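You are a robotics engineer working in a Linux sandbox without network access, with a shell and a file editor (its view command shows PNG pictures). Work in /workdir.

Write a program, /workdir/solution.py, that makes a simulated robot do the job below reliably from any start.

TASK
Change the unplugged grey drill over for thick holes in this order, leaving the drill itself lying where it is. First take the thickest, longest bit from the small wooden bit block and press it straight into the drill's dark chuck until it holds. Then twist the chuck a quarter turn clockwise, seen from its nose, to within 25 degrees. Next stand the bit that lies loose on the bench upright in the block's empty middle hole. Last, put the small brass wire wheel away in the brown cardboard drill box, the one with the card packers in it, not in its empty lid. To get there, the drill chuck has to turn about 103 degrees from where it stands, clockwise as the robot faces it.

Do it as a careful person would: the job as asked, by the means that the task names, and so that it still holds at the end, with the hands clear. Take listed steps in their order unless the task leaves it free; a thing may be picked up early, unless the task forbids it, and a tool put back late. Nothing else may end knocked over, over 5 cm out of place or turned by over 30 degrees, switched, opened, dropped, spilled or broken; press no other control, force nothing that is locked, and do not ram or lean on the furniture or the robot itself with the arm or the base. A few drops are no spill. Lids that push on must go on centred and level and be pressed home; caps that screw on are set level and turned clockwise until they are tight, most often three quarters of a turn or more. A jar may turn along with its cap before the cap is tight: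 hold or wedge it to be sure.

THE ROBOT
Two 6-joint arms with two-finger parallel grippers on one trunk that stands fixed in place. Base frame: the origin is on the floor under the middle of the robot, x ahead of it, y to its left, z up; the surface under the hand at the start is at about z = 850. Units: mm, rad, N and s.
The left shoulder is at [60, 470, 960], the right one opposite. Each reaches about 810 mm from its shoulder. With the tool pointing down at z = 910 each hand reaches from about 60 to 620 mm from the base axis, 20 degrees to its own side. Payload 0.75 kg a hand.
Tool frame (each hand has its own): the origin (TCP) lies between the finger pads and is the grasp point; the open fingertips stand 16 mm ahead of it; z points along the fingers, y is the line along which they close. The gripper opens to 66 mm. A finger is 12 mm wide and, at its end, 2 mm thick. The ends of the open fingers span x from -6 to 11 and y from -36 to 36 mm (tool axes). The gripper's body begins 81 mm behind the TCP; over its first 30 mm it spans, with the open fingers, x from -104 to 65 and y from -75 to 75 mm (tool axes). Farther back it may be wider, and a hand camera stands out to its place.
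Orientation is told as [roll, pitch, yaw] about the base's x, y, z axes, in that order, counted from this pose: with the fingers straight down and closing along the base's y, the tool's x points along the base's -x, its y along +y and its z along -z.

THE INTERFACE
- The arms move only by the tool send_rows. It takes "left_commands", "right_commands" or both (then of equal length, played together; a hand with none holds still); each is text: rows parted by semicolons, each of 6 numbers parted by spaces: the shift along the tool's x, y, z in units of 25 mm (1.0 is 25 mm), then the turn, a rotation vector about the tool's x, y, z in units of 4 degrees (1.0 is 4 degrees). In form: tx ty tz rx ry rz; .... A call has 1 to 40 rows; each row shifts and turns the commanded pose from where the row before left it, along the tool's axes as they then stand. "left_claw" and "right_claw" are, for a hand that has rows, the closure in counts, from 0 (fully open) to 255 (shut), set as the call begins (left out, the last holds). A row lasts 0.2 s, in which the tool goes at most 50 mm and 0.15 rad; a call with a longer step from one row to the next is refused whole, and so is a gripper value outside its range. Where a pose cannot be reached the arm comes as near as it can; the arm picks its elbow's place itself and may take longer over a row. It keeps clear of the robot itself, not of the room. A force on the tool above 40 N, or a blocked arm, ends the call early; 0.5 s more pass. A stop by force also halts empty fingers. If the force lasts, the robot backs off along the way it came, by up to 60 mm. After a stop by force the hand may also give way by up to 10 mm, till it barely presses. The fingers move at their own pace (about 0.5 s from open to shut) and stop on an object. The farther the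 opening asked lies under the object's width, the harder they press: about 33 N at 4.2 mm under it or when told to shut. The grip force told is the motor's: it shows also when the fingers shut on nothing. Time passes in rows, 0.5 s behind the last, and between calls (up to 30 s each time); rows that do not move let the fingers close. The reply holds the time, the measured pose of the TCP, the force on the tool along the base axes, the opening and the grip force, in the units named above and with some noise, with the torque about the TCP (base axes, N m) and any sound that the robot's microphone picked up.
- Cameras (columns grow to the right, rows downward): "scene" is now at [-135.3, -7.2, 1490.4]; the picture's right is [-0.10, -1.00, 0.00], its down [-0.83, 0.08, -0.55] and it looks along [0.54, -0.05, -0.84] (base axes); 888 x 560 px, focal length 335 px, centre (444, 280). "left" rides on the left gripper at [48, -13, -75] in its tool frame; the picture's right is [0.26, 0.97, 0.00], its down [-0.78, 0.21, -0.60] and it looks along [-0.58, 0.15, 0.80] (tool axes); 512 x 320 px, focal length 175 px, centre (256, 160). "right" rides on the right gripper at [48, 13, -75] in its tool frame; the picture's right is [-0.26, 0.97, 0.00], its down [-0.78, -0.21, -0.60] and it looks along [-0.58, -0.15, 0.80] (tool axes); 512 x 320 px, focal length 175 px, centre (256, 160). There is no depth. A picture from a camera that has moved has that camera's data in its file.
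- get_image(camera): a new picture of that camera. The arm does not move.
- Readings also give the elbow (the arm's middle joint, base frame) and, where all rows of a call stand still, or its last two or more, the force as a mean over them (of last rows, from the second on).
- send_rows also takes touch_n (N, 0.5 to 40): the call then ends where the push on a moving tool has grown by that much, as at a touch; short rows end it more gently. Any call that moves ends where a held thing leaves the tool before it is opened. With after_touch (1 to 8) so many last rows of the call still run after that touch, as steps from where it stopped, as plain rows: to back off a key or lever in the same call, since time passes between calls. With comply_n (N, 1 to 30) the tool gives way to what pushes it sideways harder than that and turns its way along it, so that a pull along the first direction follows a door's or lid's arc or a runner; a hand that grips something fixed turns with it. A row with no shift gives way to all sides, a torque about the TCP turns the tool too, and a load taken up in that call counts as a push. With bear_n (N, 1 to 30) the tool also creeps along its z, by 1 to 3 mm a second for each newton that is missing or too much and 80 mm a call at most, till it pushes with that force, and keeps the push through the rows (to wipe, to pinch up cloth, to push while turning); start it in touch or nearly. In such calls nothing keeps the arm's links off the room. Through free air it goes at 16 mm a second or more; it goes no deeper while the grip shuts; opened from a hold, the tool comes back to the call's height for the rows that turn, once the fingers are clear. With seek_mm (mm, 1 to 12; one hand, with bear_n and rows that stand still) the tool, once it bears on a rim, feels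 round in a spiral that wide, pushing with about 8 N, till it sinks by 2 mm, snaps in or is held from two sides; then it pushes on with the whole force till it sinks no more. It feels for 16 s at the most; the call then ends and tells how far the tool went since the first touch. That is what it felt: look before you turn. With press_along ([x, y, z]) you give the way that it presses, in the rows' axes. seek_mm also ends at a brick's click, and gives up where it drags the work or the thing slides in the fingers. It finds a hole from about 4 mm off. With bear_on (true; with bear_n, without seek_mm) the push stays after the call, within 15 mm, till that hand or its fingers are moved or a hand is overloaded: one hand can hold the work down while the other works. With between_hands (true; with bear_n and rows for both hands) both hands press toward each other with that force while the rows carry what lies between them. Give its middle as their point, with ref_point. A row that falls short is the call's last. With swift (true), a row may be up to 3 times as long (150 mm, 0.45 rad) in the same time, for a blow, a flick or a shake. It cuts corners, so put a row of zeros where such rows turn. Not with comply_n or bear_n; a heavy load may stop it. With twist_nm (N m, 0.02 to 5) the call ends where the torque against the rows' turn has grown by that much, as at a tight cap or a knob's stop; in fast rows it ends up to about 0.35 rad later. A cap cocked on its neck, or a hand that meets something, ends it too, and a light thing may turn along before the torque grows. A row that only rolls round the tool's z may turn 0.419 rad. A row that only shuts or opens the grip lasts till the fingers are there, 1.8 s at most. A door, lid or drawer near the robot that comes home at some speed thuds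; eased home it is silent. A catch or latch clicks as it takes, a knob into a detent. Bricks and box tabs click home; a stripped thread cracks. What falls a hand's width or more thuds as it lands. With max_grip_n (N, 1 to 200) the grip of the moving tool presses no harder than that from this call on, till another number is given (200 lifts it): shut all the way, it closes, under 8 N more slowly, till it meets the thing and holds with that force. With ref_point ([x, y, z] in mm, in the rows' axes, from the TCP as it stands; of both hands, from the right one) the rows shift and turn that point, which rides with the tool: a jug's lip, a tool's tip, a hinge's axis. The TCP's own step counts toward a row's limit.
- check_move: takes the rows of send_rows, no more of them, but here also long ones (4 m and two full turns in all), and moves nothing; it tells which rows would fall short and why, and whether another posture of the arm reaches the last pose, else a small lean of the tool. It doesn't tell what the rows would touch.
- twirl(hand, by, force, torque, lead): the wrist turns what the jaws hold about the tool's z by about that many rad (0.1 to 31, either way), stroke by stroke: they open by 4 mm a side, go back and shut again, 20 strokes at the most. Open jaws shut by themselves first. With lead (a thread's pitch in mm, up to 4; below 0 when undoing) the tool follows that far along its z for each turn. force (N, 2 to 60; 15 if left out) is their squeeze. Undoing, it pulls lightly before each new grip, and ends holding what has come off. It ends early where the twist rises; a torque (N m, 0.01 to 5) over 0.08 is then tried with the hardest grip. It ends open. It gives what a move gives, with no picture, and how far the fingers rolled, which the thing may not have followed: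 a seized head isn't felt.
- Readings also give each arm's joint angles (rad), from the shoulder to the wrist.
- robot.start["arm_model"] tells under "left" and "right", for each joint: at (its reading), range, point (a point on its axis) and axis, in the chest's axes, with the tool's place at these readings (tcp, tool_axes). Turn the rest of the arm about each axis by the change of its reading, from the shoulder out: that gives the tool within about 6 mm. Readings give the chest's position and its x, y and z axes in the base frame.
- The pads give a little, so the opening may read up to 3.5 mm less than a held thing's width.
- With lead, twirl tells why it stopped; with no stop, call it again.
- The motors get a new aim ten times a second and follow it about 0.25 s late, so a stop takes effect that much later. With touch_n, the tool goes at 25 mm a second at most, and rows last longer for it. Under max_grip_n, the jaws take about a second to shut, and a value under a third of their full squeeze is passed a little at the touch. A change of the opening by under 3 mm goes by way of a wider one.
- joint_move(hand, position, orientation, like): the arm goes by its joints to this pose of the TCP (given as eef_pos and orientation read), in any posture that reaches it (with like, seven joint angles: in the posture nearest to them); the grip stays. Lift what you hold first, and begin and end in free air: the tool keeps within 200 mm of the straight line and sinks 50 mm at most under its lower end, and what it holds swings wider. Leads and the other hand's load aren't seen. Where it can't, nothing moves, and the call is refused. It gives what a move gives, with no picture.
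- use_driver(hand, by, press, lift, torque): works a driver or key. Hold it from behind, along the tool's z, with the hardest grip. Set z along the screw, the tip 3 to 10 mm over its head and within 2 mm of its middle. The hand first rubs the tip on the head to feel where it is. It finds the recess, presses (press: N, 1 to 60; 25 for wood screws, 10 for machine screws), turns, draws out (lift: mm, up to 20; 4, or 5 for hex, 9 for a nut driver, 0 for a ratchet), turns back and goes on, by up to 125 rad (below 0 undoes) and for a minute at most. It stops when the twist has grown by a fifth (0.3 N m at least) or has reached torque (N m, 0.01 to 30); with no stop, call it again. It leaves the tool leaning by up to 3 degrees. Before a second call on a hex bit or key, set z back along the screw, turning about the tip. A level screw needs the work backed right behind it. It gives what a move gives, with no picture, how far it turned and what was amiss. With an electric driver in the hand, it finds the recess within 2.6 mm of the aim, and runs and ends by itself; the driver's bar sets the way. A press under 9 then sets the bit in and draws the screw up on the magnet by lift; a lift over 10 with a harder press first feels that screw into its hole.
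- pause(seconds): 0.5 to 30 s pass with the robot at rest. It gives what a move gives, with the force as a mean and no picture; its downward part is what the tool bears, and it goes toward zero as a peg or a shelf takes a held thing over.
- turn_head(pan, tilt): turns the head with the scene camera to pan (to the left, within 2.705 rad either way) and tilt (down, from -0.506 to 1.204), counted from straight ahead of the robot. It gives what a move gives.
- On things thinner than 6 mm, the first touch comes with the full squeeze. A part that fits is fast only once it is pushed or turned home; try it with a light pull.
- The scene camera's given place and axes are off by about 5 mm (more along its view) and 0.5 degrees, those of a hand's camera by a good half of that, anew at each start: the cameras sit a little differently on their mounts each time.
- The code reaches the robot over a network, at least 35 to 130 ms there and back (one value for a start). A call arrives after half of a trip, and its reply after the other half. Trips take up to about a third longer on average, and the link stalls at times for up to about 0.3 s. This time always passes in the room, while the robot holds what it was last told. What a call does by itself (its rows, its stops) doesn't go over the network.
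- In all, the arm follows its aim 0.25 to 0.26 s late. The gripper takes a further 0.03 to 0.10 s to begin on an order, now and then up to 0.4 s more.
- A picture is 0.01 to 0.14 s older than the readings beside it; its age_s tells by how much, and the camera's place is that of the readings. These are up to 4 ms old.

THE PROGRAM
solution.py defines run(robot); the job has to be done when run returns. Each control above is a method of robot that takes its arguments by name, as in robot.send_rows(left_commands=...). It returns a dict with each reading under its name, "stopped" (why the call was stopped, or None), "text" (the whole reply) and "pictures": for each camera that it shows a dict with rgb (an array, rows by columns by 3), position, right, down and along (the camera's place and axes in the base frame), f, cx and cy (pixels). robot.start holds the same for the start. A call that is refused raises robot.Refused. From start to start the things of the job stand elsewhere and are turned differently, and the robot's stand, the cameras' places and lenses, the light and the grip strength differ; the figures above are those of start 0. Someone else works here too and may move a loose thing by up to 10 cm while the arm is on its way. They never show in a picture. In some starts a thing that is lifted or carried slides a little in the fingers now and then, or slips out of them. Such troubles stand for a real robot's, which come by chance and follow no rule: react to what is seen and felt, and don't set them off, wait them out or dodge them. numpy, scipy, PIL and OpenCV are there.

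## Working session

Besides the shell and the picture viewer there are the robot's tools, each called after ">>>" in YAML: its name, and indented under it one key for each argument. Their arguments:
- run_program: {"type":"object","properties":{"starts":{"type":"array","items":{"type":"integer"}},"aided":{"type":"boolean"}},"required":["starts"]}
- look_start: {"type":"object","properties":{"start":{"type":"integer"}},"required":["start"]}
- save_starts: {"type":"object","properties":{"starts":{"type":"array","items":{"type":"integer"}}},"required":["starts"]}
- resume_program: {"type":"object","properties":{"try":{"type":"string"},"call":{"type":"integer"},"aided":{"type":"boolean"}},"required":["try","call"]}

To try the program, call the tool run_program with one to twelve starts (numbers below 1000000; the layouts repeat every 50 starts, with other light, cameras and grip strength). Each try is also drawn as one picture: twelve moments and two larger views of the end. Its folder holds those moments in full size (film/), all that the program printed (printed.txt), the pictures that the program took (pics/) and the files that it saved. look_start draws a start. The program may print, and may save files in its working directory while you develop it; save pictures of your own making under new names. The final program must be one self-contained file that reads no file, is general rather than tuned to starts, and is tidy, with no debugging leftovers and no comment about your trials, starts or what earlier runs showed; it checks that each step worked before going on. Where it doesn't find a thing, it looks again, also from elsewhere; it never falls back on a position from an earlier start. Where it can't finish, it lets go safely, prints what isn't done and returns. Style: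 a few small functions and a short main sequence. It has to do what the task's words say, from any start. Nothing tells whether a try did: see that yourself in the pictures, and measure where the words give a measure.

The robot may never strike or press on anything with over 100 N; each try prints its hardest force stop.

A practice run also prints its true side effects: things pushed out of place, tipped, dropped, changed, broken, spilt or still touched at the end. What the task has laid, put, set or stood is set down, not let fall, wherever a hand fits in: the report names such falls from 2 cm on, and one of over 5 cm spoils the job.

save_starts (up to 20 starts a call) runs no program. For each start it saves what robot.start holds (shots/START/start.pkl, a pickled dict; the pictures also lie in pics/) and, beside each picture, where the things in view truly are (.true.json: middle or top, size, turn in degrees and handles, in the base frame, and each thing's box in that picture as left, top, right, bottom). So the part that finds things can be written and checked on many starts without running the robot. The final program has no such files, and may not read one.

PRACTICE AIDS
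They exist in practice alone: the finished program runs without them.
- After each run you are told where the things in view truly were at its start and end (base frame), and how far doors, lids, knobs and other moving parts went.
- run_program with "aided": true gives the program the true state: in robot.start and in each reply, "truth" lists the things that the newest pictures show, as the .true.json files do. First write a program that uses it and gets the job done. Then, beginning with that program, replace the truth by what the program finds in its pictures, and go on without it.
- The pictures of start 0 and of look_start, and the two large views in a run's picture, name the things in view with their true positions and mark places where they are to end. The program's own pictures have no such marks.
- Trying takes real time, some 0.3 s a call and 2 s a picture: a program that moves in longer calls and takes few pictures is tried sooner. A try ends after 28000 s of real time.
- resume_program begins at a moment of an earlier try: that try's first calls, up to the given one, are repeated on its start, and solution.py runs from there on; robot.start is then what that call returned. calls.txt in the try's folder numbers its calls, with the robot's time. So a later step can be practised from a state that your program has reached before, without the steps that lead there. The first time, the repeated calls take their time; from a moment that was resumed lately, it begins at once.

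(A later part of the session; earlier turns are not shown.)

View /workdir/view/a.png

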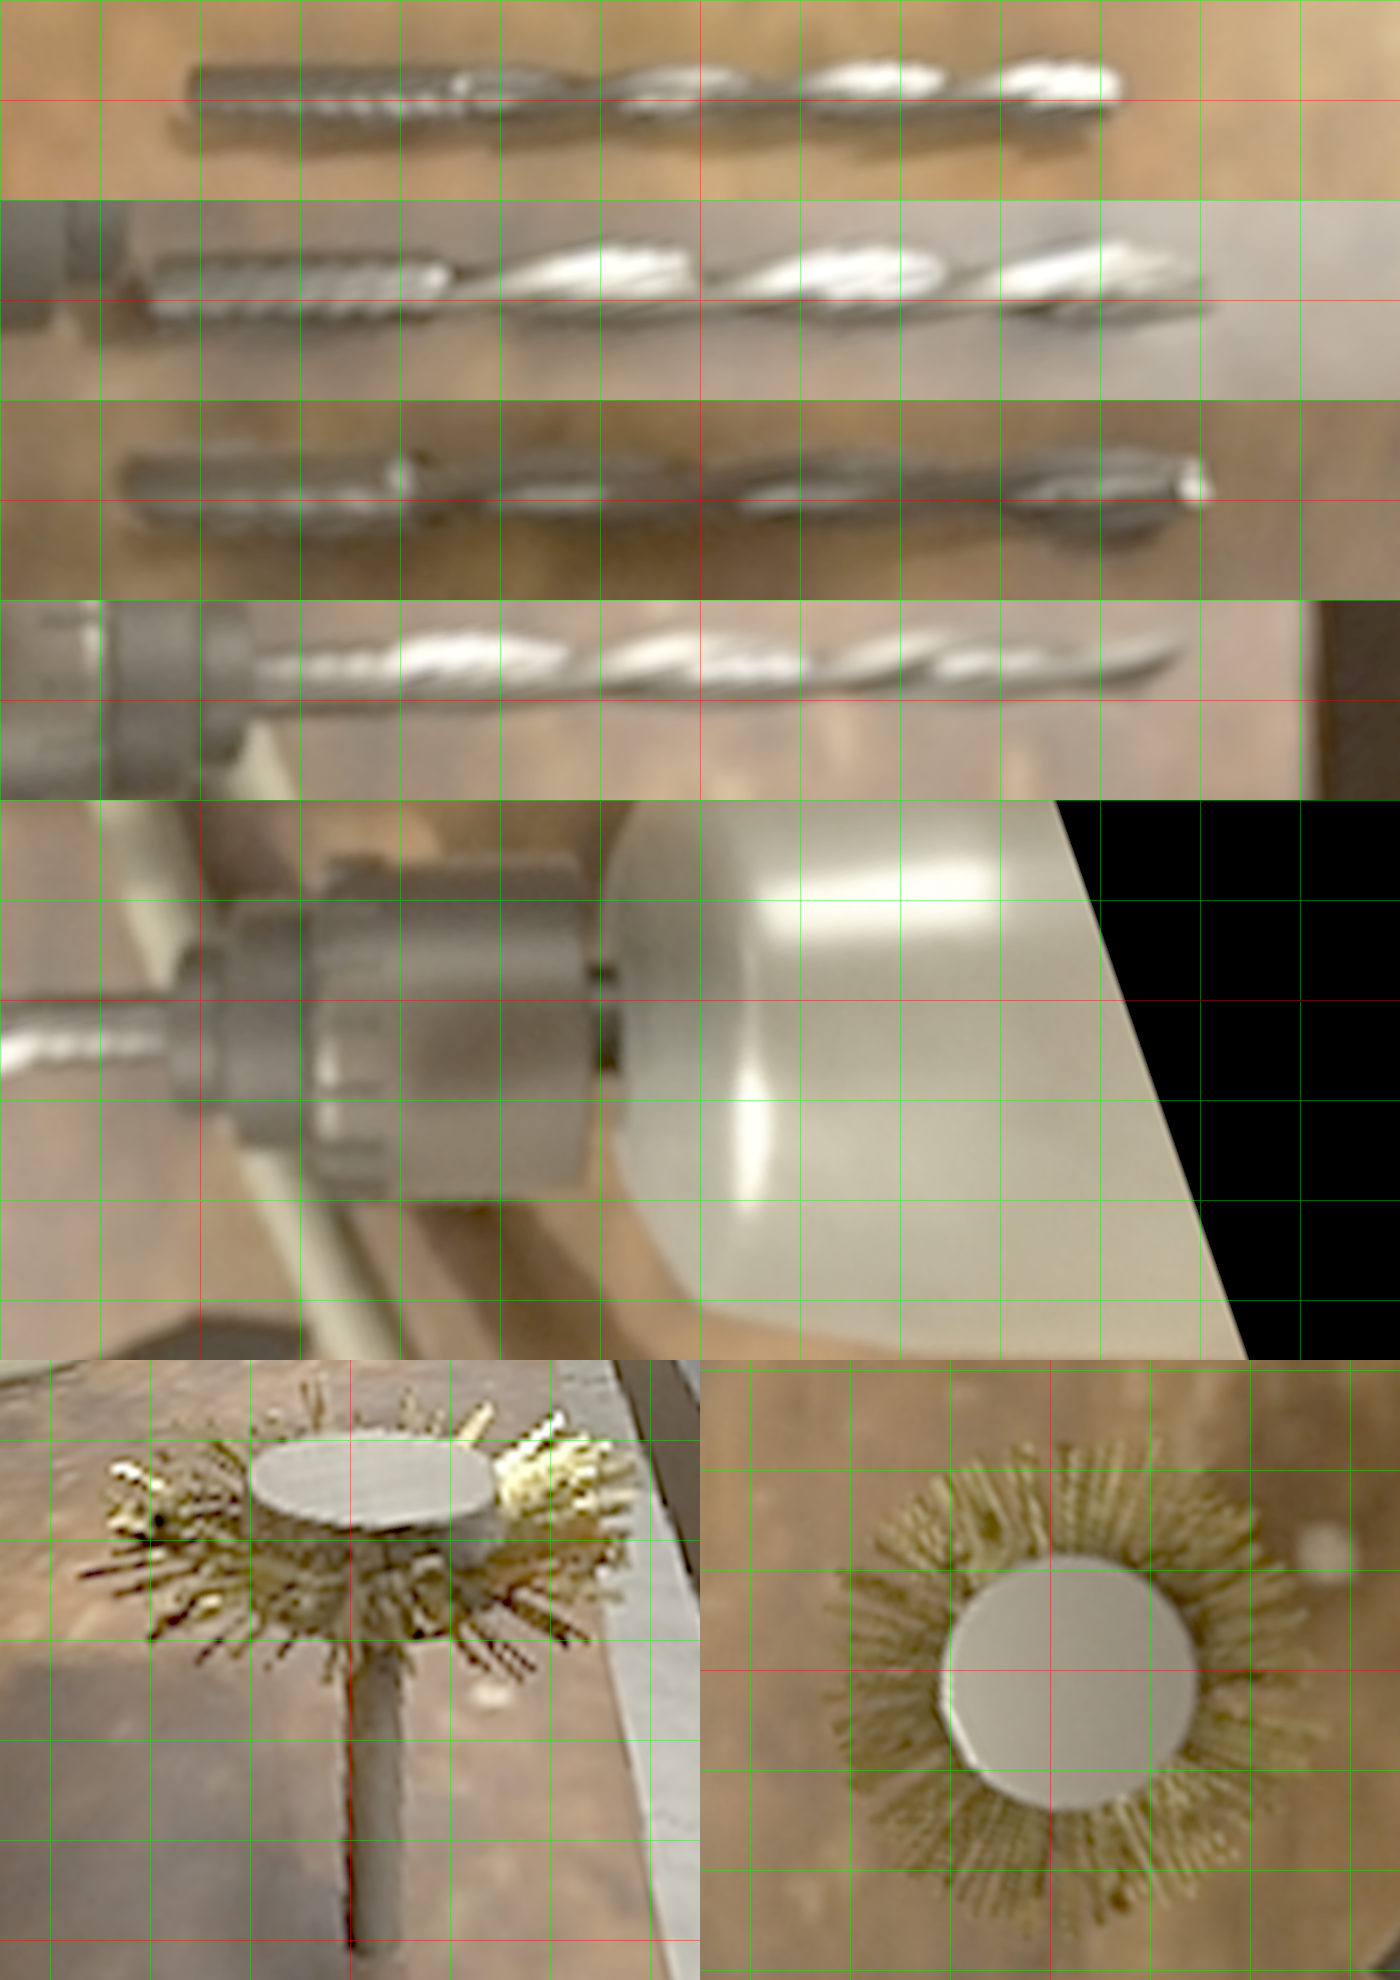

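```bash
cd /workdir && ls && cat src/00_head.py && cat src/10_arm.py
```

```text
__pycache__
exp
lib
pics
runs
shots
solution.py
src
start0
tools
view
"""Change the drill over: thick bit into the chuck, twist the chuck, loose bit
into the block, wire wheel into the box.

The arms' readings are off by degrees, so the program first calibrates both arms
and all cameras against the grain of the bench. Everything is then measured by
fitting outlines of the known parts to the calibrated pictures.
"""
import cv2
import numpy as np
from scipy import ndimage
from scipy.optimize import least_squares
from scipy.spatial.transform import Rotation

X, Y, Z = np.eye(3)
DEG = np.pi / 180
BENCH = 850.0
AREA_CORNER, AREA_SIZE = np.array([120.0, -640.0]), (720, 1280)


class Trouble(Exception):
    """A step did not go as planned."""


# ---------------------------------------------------------------- geometry

def norm(v):
    return np.linalg.norm(v, axis=-1)


def unit(v):
    return np.asarray(v) / norm(v)[..., None]


def turn(axis, angle=1.0):
    vectors = np.multiply.outer(angle, axis)
    return Rotation.from_rotvec(vectors.reshape(-1, 3)).as_matrix().reshape(vectors.shape + (3,))


def rotvec(matrix):
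    return Rotation.from_matrix(matrix[..., :3, :3]).as_rotvec()


def heading(azimuth, elevation=0.0):
    return turn(Z, azimuth) @ turn(Y, -elevation) @ X


def pose(axes, origin):
    result = np.zeros(np.shape(axes)[:-2] + (4, 4))
    result[..., :3, :3], result[..., :3, 3], result[..., 3, 3] = axes, origin, 1
    return result


def apply(frame, points):
    return np.asarray(points) @ frame[:3, :3].T + frame[:3, 3]


def shifted(frame, shift):
    return pose(frame[:3, :3], frame[:3, 3] + shift)


def about(point, rotation):
    return pose(rotation, point - rotation @ point)


def axes_from(z, x):
    """Right-handed axes with this z and with x as near to the given one as can be."""
    y = unit(np.cross(z, x))
    return np.column_stack([np.cross(y, unit(z)), y, unit(z)])


def straight(start, end, step=20.0):
    """Poses along the straight way from start (left out) to end."""
    shift, spin = end[:3, 3] - start[:3, 3], rotvec(end @ np.linalg.inv(start))
    count = int(max(norm(shift), 200 * norm(spin)) / step) + 1
    share = np.arange(1, count + 1) / count
    return pose(turn(spin, share) @ start[:3, :3], start[:3, 3] + np.outer(share, shift))


# -------------------------------------------------------------------- arms

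class Arm:
    """One arm. Poses are true ones; joint angles are those that the motors read."""

    FINGERS_DOWN = np.diag([-1.0, 1.0, -1.0])

    def __init__(self, robot, name):
        self.robot, self.name = robot, name
        model = robot.start["arm_model"][name]
        chest = np.round(robot.start["chest position"])
        joints = np.array(model["point"])[[1, 3, 5]] + chest
        tool = pose(proper(np.transpose(model["tool_axes"])), model["tcp"] + chest)
        self.shoulder = joints[0]
        self.links = norm(np.diff([*joints, tool[:3, 3]], axis=0))
        self.mount = np.linalg.inv(tool) @ camera_pose(robot.start["pictures"][name])
        self.errors = np.zeros(18)  # of the base (6), the joints' zeros (6), the camera (6)
        self.q = self.read_joints(tool)
        self.aim, self.command = self.q, tool
        real = [0, 1, 3, 4, 5, 6]
        self.limits = np.array(model["range"])[real]
        self.limits[1:3] += (self.q - np.array(model["at"])[real])[1:3, None]
        self.limits[[2, 4], 0] = 0.3
        self.width = robot.start[name + "_width"]

    def read_chain(self, q):
        """Elbow, wrist and tool pose as the readings have them."""
        upper = turn(Z, q[..., 0]) @ turn(Y, q[..., 1])
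        fore = upper @ turn(Y, q[..., 2])
        hand = fore @ turn(Z, q[..., 3]) @ turn(Y, q[..., 4]) @ turn(Z, q[..., 5])
        elbow = self.shoulder + self.links[0] * upper[..., 2]
        wrist = elbow + self.links[1] * fore[..., 2]
        return elbow, wrist, pose(hand, wrist + self.links[2] * hand[..., 2])

    def read_joints(self, tool):
        upper, fore, hand = self.links
        w = tool[..., :3, 3] - hand * tool[..., :3, 2] - self.shoulder
        waist = np.arctan2(w[..., 1], w[..., 0])
        elbow = np.arccos(np.clip((norm(w) ** 2 - upper ** 2 - fore ** 2) / (2 * upper * fore), -1, 1))
        lean = (np.arctan2(norm(w[..., :2]), w[..., 2])
                - np.arctan2(fore * np.sin(elbow), upper + fore * np.cos(elbow)))
        m = turn(Y, -lean - elbow) @ turn(Z, -waist) @ tool[..., :3, :3]
        return np.stack([waist, lean, elbow, np.arctan2(m[..., 1, 2], m[..., 0, 2]),
                         np.arccos(np.clip(m[..., 2, 2], -1, 1)),
                         np.arctan2(m[..., 2, 1], -m[..., 2, 0])], axis=-1)

    def base(self):
        return shifted(about(self.shoulder, turn(self.errors[3:6])), self.errors[:3])

    def tool(self, q=None):
        return self.base() @ self.read_chain((self.q if q is None else q) + self.errors[6:12])[2]

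    def joints(self, tool):
        return self.read_joints(np.linalg.inv(self.base()) @ tool) - self.errors[6:12]

    def eye(self):
        """The camera's pose in the tool frame."""
        return self.mount @ pose(turn(self.errors[15:18]), self.errors[12:15])

    def slack(self, q):
        """How far the joints are from the ends of their useful range."""
        return np.minimum(q - self.limits[:, 0], self.limits[:, 1] - q).min(axis=-1)

    def levers(self, q, point=np.zeros(3)):
        """How a point of the tool moves with each joint, a row to a joint."""
        tools = self.tool(q[..., None, :] + 1e-5 * np.eye(7, 6))
        places = tools[..., :3, :3] @ point + tools[..., :3, 3]
        return (places[..., :6, :] - places[..., 6:, :]) / 1e-5

    def lag(self, q, way):
        """How far the aim must lead joints that move this way (-1 to 1), for friction and weight."""
        reach = norm((self.read_chain(q)[1] - self.shoulder)[..., :2])
        lead = way * np.array([2.6, 0, 6, 3.3, 3.6, 3]) + self.levers(q)[..., 2] * [0, 0.004, 0.011, 0.03, 0.026, 0]
        lead[..., 1] += (way[..., 1] - 1) * (4 + 0.033 * reach)
        return lead / 1000

    def note(self, reply):
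        axes = Rotation.from_euler("xyz", reply[self.name + "_orientation"]).as_matrix()
        self.q = self.read_joints(pose(axes @ self.FINGERS_DOWN, reply[self.name + "_eef_pos"]))
        self.width = reply[self.name + "_width"]
        return reply

    def send(self, aims, **options):
        """Plays joint aims, one to a row. Rows count in 0.1 mm and mrad; the rest is carried over."""
        for first in range(0, len(aims), 40):
            rows = []
            for self.aim in np.array(aims[first:first + 40]):
                step = np.linalg.inv(self.command) @ self.read_chain(self.aim)[2]
                shift, spin = step[:3, 3].round(1), rotvec(step).round(3)
                self.command = self.command @ pose(turn(spin), shift)
                rows.append(" ".join(f"{v:.6f}" for v in [*shift / 25, *spin / (4 * DEG)]))
            reply = self.note(self.robot.send_rows(**{self.name + "_commands": ";".join(rows)}, **options))
            if reply["stopped"]:
                self.aim, self.command = self.q, self.read_chain(self.q)[2]
                break
        return reply

    def nudge(self, aim):
        """Sets a nearby joint aim outright, which is steadier than a row."""
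        tool = self.read_chain(aim)[2]
        angles = Rotation.from_matrix(tool[:3, :3] @ self.FINGERS_DOWN).as_euler("xyz")
        try:
            self.note(self.robot.joint_move(hand=self.name, position=list(tool[:3, 3]), orientation=list(angles)))
            self.aim, self.command = aim, tool
        except self.robot.Refused:
            self.send([aim])

    def settle(self, goal, point=np.zeros(3), within=0.5, tries=12):
        """Works a point of the tool to where the goal pose has it; gives the way that is left."""
        for _ in range(tries):
            gap = apply(goal, point) - apply(self.tool(), point)
            if norm(gap) < within:
                break
            levers = self.levers(self.q, point)
            change = self.joints(goal) - self.q
            change -= np.clip(change, -0.008, 0.008)
            change += (gap - change @ levers) @ np.linalg.pinv(levers)
            way = np.clip(change / np.abs(change).max() * 4 * min(norm(gap), 1), -1, 1)
            self.nudge(self.q + change + self.lag(self.q, way))
        return apply(goal, point) - apply(self.tool(), point)

    def follow(self, path, **options):
        """Follows joint angles, leading each joint by its friction."""
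        way = np.clip(np.diff([self.q, *path], axis=0) / 0.001, -1, 1)
        aims = path + self.lag(path, way)
        return self.send([*aims, aims[-1]], **options)

    def swing(self, q):
        """Goes to these joint angles, all joints together."""
        fine = self.tool(np.linspace(self.q, q, 101))
        steps = np.linalg.inv(fine[:-1]) @ fine[1:]
        count = int(100 * max(norm(steps[:, :3, 3]).max() / 28, norm(rotvec(steps)).max() / 0.1)) + 1
        return self.follow(np.linspace(self.q, q, count + 1)[1:])

    def move(self, goal, step=20.0, **options):
        return self.follow(self.joints(straight(self.tool(), goal, step)), **options)

    def grip(self, opening, **options):
        counts = int(round(255 * (1 - opening / 66)))
        self.send([self.aim] * 3, **{self.name + "_claw": counts}, **options)
        return self.width
```

```bash
cd /workdir && cat src/20_view.py && cat exp/common.py && cat lib/rec.py lib/off.py && cat tools/build.sh
```

```text
# ----------------------------------------------------------------- cameras

def proper(axes):
    return Rotation.from_matrix(axes).as_matrix()


def camera_pose(picture):
    axes = np.column_stack([picture["right"], picture["down"], picture["along"]])
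    return pose(proper(axes), picture["position"])


class View:
    """A picture with the pose of its camera."""

    def __init__(self, picture, arm=None):
        self.rgb, self.arm, self.f = np.asarray(picture["rgb"]), arm, picture["f"]
        self.lens = np.array([[self.f, 0, picture["cx"] - 0.5], [0, self.f, picture["cy"] - 0.5], Z])
        self.pose = self.told = camera_pose(picture)
        self.q = arm.read_joints(self.told @ np.linalg.inv(arm.mount)) if arm else None
        self.matches = None

    @property
    def place(self):
        return self.pose[:3, 3]

    def project(self, points):
        seen = (np.asarray(points) - self.place) @ self.pose[:3, :3] @ self.lens.T
        return np.where(seen[..., 2:] > 5, seen[..., :2] / np.maximum(seen[..., 2:], 5), -1e3)

    def hit(self, pixels, height=BENCH):
        """Where the rays through these pixels reach the given height."""
        rays = np.insert(np.asarray(pixels, float), 2, 1, axis=-1) @ (self.pose[:3, :3] @ np.linalg.inv(self.lens)).T
        return self.place + rays * (height - self.place[2]) / rays[..., 2:]

    def from_above(self, image, height=BENCH):
        """The image laid onto a level plane, one pixel to a millimetre: columns are x, rows y."""
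        plane = np.column_stack([X, Y, np.append(AREA_CORNER, height) - self.place])
        warp = self.lens @ self.pose[:3, :3].T @ plane
        flat = cv2.warpPerspective(image, warp, AREA_SIZE, flags=cv2.INTER_LINEAR | cv2.WARP_INVERSE_MAP)
        rows, columns = np.ogrid[:AREA_SIZE[1], :AREA_SIZE[0]]
        flat[warp[2, 0] * columns + warp[2, 1] * rows + warp[2, 2] <= 0] = 0
        return flat

    def grain(self):
        """Features of the bench's surface: their places, pixels and descriptors."""
        red, blue = self.rgb[..., 0].astype(float), self.rgb[..., 2]
        brown = cv2.morphologyEx(np.uint8(red > 1.4 * blue + 6), cv2.MORPH_CLOSE, np.ones((3, 3)))
        mask = cv2.erode(self.from_above(brown), np.ones((9, 9)))
        grey = self.from_above(cv2.cvtColor(self.rgb, cv2.COLOR_RGB2GRAY))
        keys, descriptors = cv2.SIFT_create(contrastThreshold=0.01).detectAndCompute(grey, mask)
        places = np.array([[*(key.pt + AREA_CORNER), BENCH] for key in keys]).reshape(-1, 3)
        return places, self.project(places), descriptors


class Rig:
    """Both arms and the scene camera, calibrated against each other."""

    SCENE_SPREAD = np.repeat([5, 0.01], 3)
    ARM_SPREAD = np.repeat([4, 0.01, 0.015, 0.06, 3, 0.005], 3)

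    def __init__(self, robot):
        self.robot = robot
        self.left, self.right = Arm(robot, "left"), Arm(robot, "right")
        self.errors = np.zeros(42)
        self.views = []
        self.reference = self.reference_grain = None

    def scene(self):
        view = View(self.robot.get_image(camera="scene")["pictures"]["scene"])
        if self.reference is None:
            self.reference, self.reference_grain = view, view.grain()
        view.pose = self.reference.pose
        self.keep(view)
        return view

    def look(self, arm, calibrate=True):
        view = View(self.robot.get_image(camera=arm.name)["pictures"][arm.name], arm)
        view.pose = arm.tool(view.q) @ arm.eye()
        self.keep(view)
        if calibrate and self.match(view):
            self.calibrate()
        return view

    def keep(self, view):
        view.hands = [(arm.q, arm.width) for arm in (self.left, self.right)]
        self.views.append(view)

    def match(self, view):
        """Pairs the bench's grain in a hand's picture with that in the scene picture."""
        places, pixels, descriptors = view.grain()
        known_places, known_pixels, known = self.reference_grain
        if len(places) < 20:
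            return False
        pairs = np.array([(a.queryIdx, a.trainIdx) for a, b in cv2.BFMatcher().knnMatch(descriptors, known, k=2)
                          if a.distance < 0.8 * b.distance
                          and norm(places[a.queryIdx] - known_places[a.trainIdx]) < 120])
        if len(pairs) < 20:
            return False
        agree = cv2.findHomography(places[pairs[:, 0], :2], known_places[pairs[:, 1], :2], cv2.RANSAC, 1.5)[1]
        pairs = pairs[agree.ravel() > 0]
        if len(pairs) < 20:
            return False
        pairs = pairs[::len(pairs) // 150 + 1]
        view.matches = pixels[pairs[:, 0]], known_pixels[pairs[:, 1]]
        return True

    def assume(self, errors):
        """Places all views by these errors, which count in units of their usual spread."""
        scene = errors[:6] * self.SCENE_SPREAD
        for view in self.views:
            if view.arm is None:
                view.pose = self.reference.told @ pose(turn(scene[3:]), scene[:3])
        for arm, own in (self.left, errors[6:24]), (self.right, errors[24:]):
            arm.errors = own * self.ARM_SPREAD
            views = [view for view in self.views if view.arm is arm]
            if views:
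                for view, camera in zip(views, arm.tool(np.array([view.q for view in views])) @ arm.eye()):
                    view.pose = camera

    def calibrate(self):
        def misfit(errors):
            self.assume(errors)
            gaps = [errors]
            for view in self.views:
                if view.matches:
                    seen = view.hit(view.matches[0])
                    blur = np.hypot(0.4, 0.2 * norm(seen - view.place) ** 2 / (view.place[2] - BENCH) / view.f)
                    gap = (seen - self.reference.hit(view.matches[1]))[:, :2] / blur[:, None]
                    gaps.append((gap / (1 + gap ** 2) ** 0.25).ravel())
            return np.concatenate(gaps)

        self.errors = least_squares(misfit, self.errors, method="lm", ftol=1e-4, max_nfev=1500).x
        self.assume(self.errors)


import sys;sys.path.insert(0,'/workdir/lib')
from rec import *
def P(p,yaw=0,pitch=0,roll=0): return pose(turn(Z,yaw*DEG)@turn(Y,pitch*DEG)@turn(X,roll*DEG)@Arm.FINGERS_DOWN,np.array(p,float))
def tr(rec,n):
    t=rec.truth[n];return n,t.get('centre'),t.get('yaw'),t.get('tilt'),t.get('now')
def quick_survey(rec,rig):
    L,R=rig.left,rig.right
    def go(a,T,look=True):
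        a.swing(a.joints(T))
        if look: rig.look(a)
    go(L,P([250,450,1100]),0);go(R,P([250,-450,1100]),0);L.nudge(L.aim);R.nudge(R.aim)
    rec.turn_head(pan=0,tilt=0.9);rig.scene();rec.truth0=dict(rec.truth)
    for a,s in ((L,1),(R,-1)):
        for x,y,yaw,pitch,roll in [(330,400,0,20,0),(460,380,-60,0,20),(390,80,-150,15,0),(290,200,-110,-15,-15),(330,250,30,0,-20)]:
            go(a,P([x,s*y,1075],s*yaw,pitch,s*roll))
def run(robot):
    sys.stdout=open('out.txt','w',buffering=1)
    import signal,faulthandler
    def late(*a): raise KeyboardInterrupt('watchdog')
    limit=globals().get('LIMIT',900)
    faulthandler.dump_traceback_later(limit+60,exit=True,file=sys.stdout)
    try: signal.signal(signal.SIGALRM,late);signal.alarm(limit)
    except ValueError: print('no alarm')
    rec=Rec(robot);rig=Rig(rec);rec.rig=rig
    try: main(rec,rig,rig.left,rig.right)
    except BaseException: print("\n".join(l for l in traceback.format_exc().split("\n") if "^^" not in l))
    signal.alarm(0);faulthandler.cancel_dump_traceback_later()
    dump(rec,rig)
"""Dev only: records every call and the views."""
import pickle,time,sys,traceback,numpy as np
np.set_printoptions(precision=2,suppress=True,linewidth=200)
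class Rec:
    def __init__(s,robot):
        s._r=robot;s.start=robot.start;s.Refused=robot.Refused;s.log=[];s.truth={};s.t=0;s._note(robot.start);s.rig=None;s.states=[];s.truth0=None
    def _note(s,r):
        for t in r.get('truth') or []: s.truth[t['name']+('_top' if 'top' in t else '')]=t
        s.t=r.get('time',s.t)
    def __getattr__(s,n):
        def f(**k):
            if s.rig: s.states.append((len(s.log),[(a.q.copy(),a.aim.copy(),a.width) for a in (s.rig.left,s.rig.right)],len(s.rig.views),s.rig.errors.copy()))
            try: r=getattr(s._r,n)(**k)
            except s.Refused as e: print('   [refused %s: %s]'%(n,e));raise
            s._note(r);s.last=r
            s.log.append((n,k,{a:b for a,b in r.items() if a!='pictures'}))
            if r.get('stopped'):print('   [call %d %s stopped: %s]'%(len(s.log),n,r['stopped']))
            for a in r:
                if 'sound' in a or 'heard' in a: print('   [call %d %s: %s]'%(len(s.log),a,r[a]))
            return r
        return f
def dump(rec,rig,extra=None):
    V=[dict(rgb=v.rgb,pose=v.pose,told=v.told,f=v.f,lens=v.lens,q=v.q,arm=v.arm.name if v.arm else None,tag=getattr(v,'tag',None),matches=v.matches,width=getattr(v,'width',None),hands=getattr(v,'hands',None)) for v in rig.views] if rig else []
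    pickle.dump(dict(start=rec.start,log=rec.log,views=V,errors=rig.errors if rig else None,truth=rec.truth,truth0=rec.truth0,extra=extra,states=rec.states),open('log.pkl','wb'))
"""Dev only: load logs offline."""
import sys,pickle;sys.path.insert(0,'/workdir/lib')
from core import *
np.set_printoptions(precision=2,suppress=True,linewidth=200)
class Fake:
    def __init__(s,start): s.start=start
def load(run):
    import glob
    D=pickle.load(open(glob.glob(f'/workdir/runs/{run}/log.pkl')[0],'rb'))
    rig=Rig(Fake(D['start']))
    for d in D['views']:
        T=d['told'];v=View(dict(rgb=d['rgb'],f=d['f'],cx=d['lens'][0,2]+.5,cy=d['lens'][1,2]+.5,position=T[:3,3],right=T[:3,0],down=T[:3,1],along=T[:3,2]),getattr(rig,d['arm']) if d['arm'] else None)
        v.tag=d['tag'];v.hands=d.get('hands');v.matches=d['matches'];rig.views.append(v)
        if d.get('width') is not None: v.width=d['width']
        if rig.reference is None and v.arm is None: rig.reference=v
    rig.errors=D['errors'];rig.assume(rig.errors)
    return rig,D
def crop(v,c,r,size=600,gamma=1,draw=()):
    u=v.project(c) if len(c)==3 else np.array(c,float)
    if len(c)==3: r=r*v.f/max(20,(np.array(c)-v.place)@v.pose[:3,2])
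    s=size/(2*r);M=np.array([[s,0,size/2-s*u[0]],[0,s,size/2-s*u[1]]])
    im=cv2.warpAffine(v.rgb,M,(size,size),flags=cv2.INTER_CUBIC)
    im=np.ascontiguousarray((255*(im/255.)**gamma).astype(np.uint8)[...,::-1])
    for pts,col in draw:
        pts=np.asarray(pts)
        if not len(pts):continue
        for p in (v.project(pts.reshape(-1,3)) if pts.shape[-1]==3 else pts):
            cv2.circle(im,tuple(int(a*16) for a in np.clip(M@[*p,1],-1e5,1e5)),20,col,-1,cv2.LINE_AA,4)
    return im
def sheet(ims,cols,out='view/a.png',labels=None):
    ims=[np.ascontiguousarray(i) for i in ims]
    for i,l in zip(ims,labels or []):cv2.putText(i,str(l),(4,18),0,.55,(0,255,255),1)
    while len(ims)%cols:ims.append(ims[0]*0)
    cv2.imwrite('/workdir/'+out,np.vstack([np.hstack(ims[i:i+cols]) for i in range(0,len(ims),cols)]))
def rect(v,o,ex,ey,xr,yr,s,gamma=.55,grid=10):
    xs=np.arange(xr[0],xr[1],1/s);ys=np.arange(yr[0],yr[1],1/s)
    P=np.array(o)+xs[None,:,None]*ex+ys[:,None,None]*ey
    uv=v.project(P).astype(np.float32)
    im=cv2.remap(v.rgb,uv[...,0],uv[...,1],cv2.INTER_CUBIC)
    im=np.ascontiguousarray((255*(im/255.)**gamma).astype(np.uint8)[...,::-1]);g=im.copy()
    if grid:
      for x in range(int(np.ceil(xr[0]/grid))*grid,xr[1],grid):cv2.line(g,(int((x-xr[0])*s),0),(int((x-xr[0])*s),9999),(0,255,0) if x else (0,0,255))
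      for y in range(int(np.ceil(yr[0]/grid))*grid,yr[1],grid):cv2.line(g,(0,int((y-yr[0])*s)),(9999,int((y-yr[0])*s)),(0,255,0) if y else (0,0,255))
    return cv2.addWeighted(im,.6,g,.4,0)
#!/bin/bash
# build.sh exp/x.py : core + common + experiment
cd /workdir; cat src/[0-8]*.py exp/common.py $1 > solution.py; cat src/[0-8]*.py > lib/core.py; python3 -m py_compile solution.py
```

```bash
cd /workdir && cat exp/e8.py && cat tools/mock.py
```

```text
LIMIT=1100
def main(rec,rig,L,R):
    np.set_printoptions(precision=1)
    def C(n): return np.array(rec.truth[n]['centre'])
    def S(a,T,pt=np.zeros(3),w=.5,n=12,say=''):
        k=len(rec.log);g=a.settle(T,pt,w,n);print('  settle',say,len(rec.log)-k,g,'t',rec.t);return g
    def best(a,Ts): return max(Ts,key=lambda T:a.slack(a.joints(T)))
    def lk(a,tag,cal=False): rig.look(a,cal).tag=(tag,dict(rec.truth))
    quick_survey(rec,rig)
    sh=np.array([np.sin(50*DEG),0,np.cos(50*DEG)]);tip=58*sh
    g=C('thick drill bit')+[0,0,5]
    az=np.arctan2(*(g-R.shoulder)[1::-1])/DEG+45
    T=P(g,az,-50);pre=shifted(T,-60*T[:3,2])
    for y,pi in ((-40,10),(60,0)): R.swing(R.joints(P(C('drill bit block')+130*Z,y,pi)));lk(R,'block',1)
    R.swing(R.joints(shifted(pre,80*Z)));R.move(pre);lk(R,'pre',1)
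    R.grip(30);R.move(T,10);S(R,T);R.grip(0);lk(R,'shut')
    R.move(shifted(R.tool(),40*Z),5);R.move(shifted(T,150*Z));print(tr(rec,'drill bit block'))
    ax=-unit(np.array(rec.truth['drill chuck']['axis']));face=C('drill chuck nose')-9.5*ax
    Rm=turn(ax,15*DEG)@axes_from(ax,Z)@axes_from(sh,-Z).T
    G=pose(Rm,face-Rm@tip-15*ax)
    R.swing(R.joints(shifted(G,170*Z)));R.move(shifted(G,25*Z));R.move(shifted(G,5*Z),5);S(R,G,tip);lk(R,'front',1)
    for p,yaw,pitch in (((0,45,50),-90,-35),((-10,30,50),-65,-35)):
        V=P(face+p,yaw,pitch)
        if yaw==-90:L.swing(L.joints(shifted(V,120*Z+50*Y)))
        L.move(V);lk(L,'side',1)
    def bit(n='thick drill bit',h=53):
        t=rec.truth[n];d=turn(Z,t['yaw']*DEG)@turn(X,t['tilt']*DEG)@Z
        d=-d
        if d[:2]@ax[:2]<0:d[:2]*=-1
        return C(n)+h*d,d
    def rel(): return (bit()[0]-C('drill chuck nose')+9.5*ax)@axes_from(ax,Z)
    print(rel(),bit(),ax)
    G=shifted(G,face-4*ax-bit()[0]);S(R,G,tip,.3,20);print(rel());lk(L,'near');lk(R,'near')
    n0=C('drill chuck nose')
    for d in [2,4,6,8,10,13,16,19,22,25,28,31,34,37,40]:
        g=S(R,shifted(G,d*ax),tip,.6,3,d-4);print('     ',rel(),C('drill chuck nose')-n0,rec.truth['drill chuck']['now'],rec.last['right_force'],(R.aim-R.q)*1e3)
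        if norm(C('drill chuck nose')-n0)>7:break
    lk(L,'in');lk(R,'in')
    R.move(shifted(R.tool(),-6*ax),1);print('pull',rel(),C('drill chuck nose')-n0);lk(L,'pulled');lk(R,'pulled')
    R.grip(30);R.move(shifted(R.tool(),-60*R.tool()[:3,2]),10);R.grip(46);lk(L,'free');lk(R,'free');print('free',rel(),bit(),tr(rec,'drill chuck'))
    L.move(shifted(L.tool(),120*Z+100*Y));L.swing(L.joints(P([250,350,1100])))
    c=C('drill chuck')+2*ax
    def tw(roll):
        M=turn(ax,roll*DEG)@axes_from(ax,Z)@axes_from(heading(0,20*DEG),-Z).T;return pose(M,c-M@[2.7,0,6])
    for k in range(2):
        T=tw(5);R.move(shifted(T,-45*T[:3,2]));lk(R,'twist');R.move(T,8);S(R,T,n=4);print('w',R.grip(0),tr(rec,'drill chuck'))
        R.follow(R.joints(np.array([tw(r) for r in np.linspace(8,50,14)])));print(tr(rec,'drill chuck'),tr(rec,'electric drill'))
        R.grip(46);R.move(shifted(tw(50),-45*tw(50)[:3,2]),8);print(tr(rec,'drill chuck'),rel())
    lk(R,'twist');R.move(shifted(R.tool(),120*Z));rig.scene()
    m=C('medium drill bit')
    for y,pi in ((120,10),(180,20)): R.swing(R.joints(P(m+150*Z,y,pi)));lk(R,'loose',1)
    Rm=axes_from(X,Z)@axes_from(sh,-Z).T;at=np.array([2.7,0,10]);tip=at+50*sh
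    Rm=axes_from(X,Z)@axes_from(sh:=heading(0,30*DEG),-Z).T;at=np.array([1,0,12.5]);tip=at+50*sh
    T=pose(Rm,m+47*X-Rm@tip);R.grip(24);R.move(shifted(T,40*Z));lk(R,'loose',1);R.move(shifted(T,5*Z),6);S(R,T);print('w',R.grip(0));lk(R,'mshut')
    R.move(shifted(T,40*Z),6);lk(R,'mup');print(tr(rec,'medium drill bit'),apply(R.tool(),tip-47*sh));R.move(shifted(T,170*Z))
    M=turn(X,30*DEG)@Rm;p=np.array([330,m[1]+130,990.]);R.move(pose(M,p-M@tip));lk(R,'show')
    for pp,yaw,pitch in (((-15,45,40),-90,-10),((-15,35,45),-70,10)):
        V=P(p+pp,yaw,pitch)
        if yaw==-90:L.swing(L.joints(shifted(V,30*Z+100*Y)))
        L.move(V);lk(L,'show',1)
    L.move(shifted(L.tool(),50*Z+150*Y))
    hole=C('drill bit block')+15*Z
    T=best(R,[P(hole,y,-60) for y in (rec.truth['drill bit block']['yaw']+d for d in (70,90,110,-70,-90,-110))]);T=shifted(T,-T[:3,:3]@tip)
    R.move(shifted(R.tool(),70*Z));R.swing(R.joints(shifted(T,120*Z)));R.move(shifted(T,30*Z));lk(R,'over',1);R.move(shifted(T,8*Z),5);S(R,shifted(T,5*Z),tip);lk(R,'over')
    print(tr(rec,'medium drill bit'),apply(R.tool(),tip-47*sh),hole)
    T=shifted(T,hole+52*Z-C('medium drill bit'));S(R,shifted(T,2*Z),tip,.25,20);lk(R,'over');print(tr(rec,'medium drill bit'))
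    S(R,shifted(T,-2*Z),tip,.5,4);lk(R,'touch');print(tr(rec,'medium drill bit'),tr(rec,'drill bit block'))
    if C('medium drill bit')[2]>925.5:
        r=R.send([R.aim]*3,bear_n=3,seek_mm=3,press_along=list(sh));print({k:v for k,v in r.items() if 'went' in k},rec.t)
        R.aim,R.command=R.q,R.read_chain(R.q)[2]
    else: R.move(shifted(T,-19*Z),2)
    lk(R,'stood');print(tr(rec,'medium drill bit'),tr(rec,'drill bit block'))
    R.grip(30);R.move(shifted(R.tool(),-60*R.tool()[:3,2]),10);lk(R,'mfree');R.move(shifted(R.tool(),120*Z));print(tr(rec,'medium drill bit'),tr(rec,'drill bit block'))
    w=C('wire wheel');az=np.arctan2(*(w-L.shoulder)[1::-1])/DEG
    for y,pi in ((az-60,-10),(az,20)): L.swing(L.joints(P(w+120*Z,y,pi)));lk(L,'wheel',1)
    T=P(w+19*Z,az,20);T=shifted(T,-T[:3,:3]@[2.7,0,2]);L.move(shifted(T,-45*T[:3,2]));lk(L,'wheel');L.move(T,6);S(L,T,n=4);print('w',L.grip(0));L.move(shifted(T,120*Z));lk(L,'wup');print(tr(rec,'wire wheel'))
    b=np.array(rec.truth['cardboard drill box_top']['top']);T=P(b+[-30,0,30],5,-30)
    L.swing(L.joints(shifted(T,140*Z)));lk(L,'box');L.move(shifted(T,25*Z));print(tr(rec,'wire wheel'))
    for d in (12,8,4,0): S(L,shifted(T,d*Z),n=3);print(tr(rec,'wire wheel'))
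    L.grip(66);L.move(shifted(T,-70*T[:3,2]),8);lk(L,'put');L.move(shifted(L.tool(),90*Z));lk(L,'put');print(tr(rec,'wire wheel'));rig.scene()
"""mock.py RUN : dry-run solution.py on a kinematic mock that serves the nearest recorded picture"""
import sys,os,pickle,glob,numpy as np,importlib.util,signal
from scipy.spatial.transform import Rotation as Ro
D=pickle.load(open(glob.glob(f'/workdir/runs/{sys.argv[1]}/log.pkl')[0],'rb'));FD=np.diag([-1.,1,-1])
class M:
    class Refused(Exception):pass
    start=D['start']
    def __init__(s):
        s.T={};s.w={};s.t=0
        for h in('left','right'):
            T=np.eye(4);T[:3,3]=s.start[h+'_eef_pos'];T[:3,:3]=Ro.from_euler('xyz',s.start[h+'_orientation']).as_matrix()@FD;s.T[h]=T;s.w[h]=66
    def r(s):
        s.t+=.6;r=dict(time=s.t,stopped=None,text='',truth=list((D.get('truth0') or D['truth']).values())+[t for k,t in D['truth'].items() if k not in (D.get('truth0') or {})])
        for h,T in s.T.items(): r.update({h+'_eef_pos':T[:3,3]-[0,0,6],h+'_orientation':Ro.from_matrix(T[:3,:3]@FD).as_euler('xyz'),h+'_width':s.w[h],h+'_force':[0,0,0],h+'_mean force':[0,0,0],h+'_grip_force':0})
        return r
    def send_rows(s,**k):
        for h in s.T:
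            if h+'_commands' in k:
                rows=[np.array(x.split(),float) for x in k[h+'_commands'].split(';')];assert len(rows)<=40
                for x in rows:
                    if np.linalg.norm(x[:3])*25>50 or np.linalg.norm(x[3:])*np.radians(4)>.15: raise s.Refused('long row')
                for x in rows:
                    S=np.eye(4);S[:3,3]=x[:3]*25;S[:3,:3]=Ro.from_rotvec(x[3:]*np.radians(4)).as_matrix();s.T[h]=s.T[h]@S;s.t+=.2
            if h+'_claw' in k: s.w[h]=max(5,66*(1-k[h+'_claw']/255))
        return s.r()
    def joint_move(s,hand,position,orientation,**k):
        s.T[hand][:3,3]=position;s.T[hand][:3,:3]=Ro.from_euler('xyz',orientation).as_matrix()@FD;return s.r()
    def pause(s,**k):return s.r()
    turn_head=pause
    def get_image(s,camera):
        V=[v for v in D['views'] if (v['arm'] or 'scene')==camera]
        v=V[0] if camera=='scene' else min(V,key=lambda v:np.linalg.norm(v['told'][:3,3]-(s.T[camera]@[48,0,-75,1])[:3])+150*np.linalg.norm(v['told'][:3,2]-s.T[camera][:3,:3]@[-.58,0,.8]))
        T=v['told'];return dict(stopped=None,truth=s.r()['truth'],pictures={camera:dict(rgb=v['rgb'],f=v['f'],cx=v['lens'][0,2]+.5,cy=v['lens'][1,2]+.5,position=T[:3,3],right=T[:3,0],down=T[:3,1],along=T[:3,2])})
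os.makedirs('/tmp/mock',exist_ok=True);os.chdir('/tmp/mock')
sp=importlib.util.spec_from_file_location('solution','/workdir/solution.py');m=importlib.util.module_from_spec(sp);sp.loader.exec_module(m);m.run(M())
```

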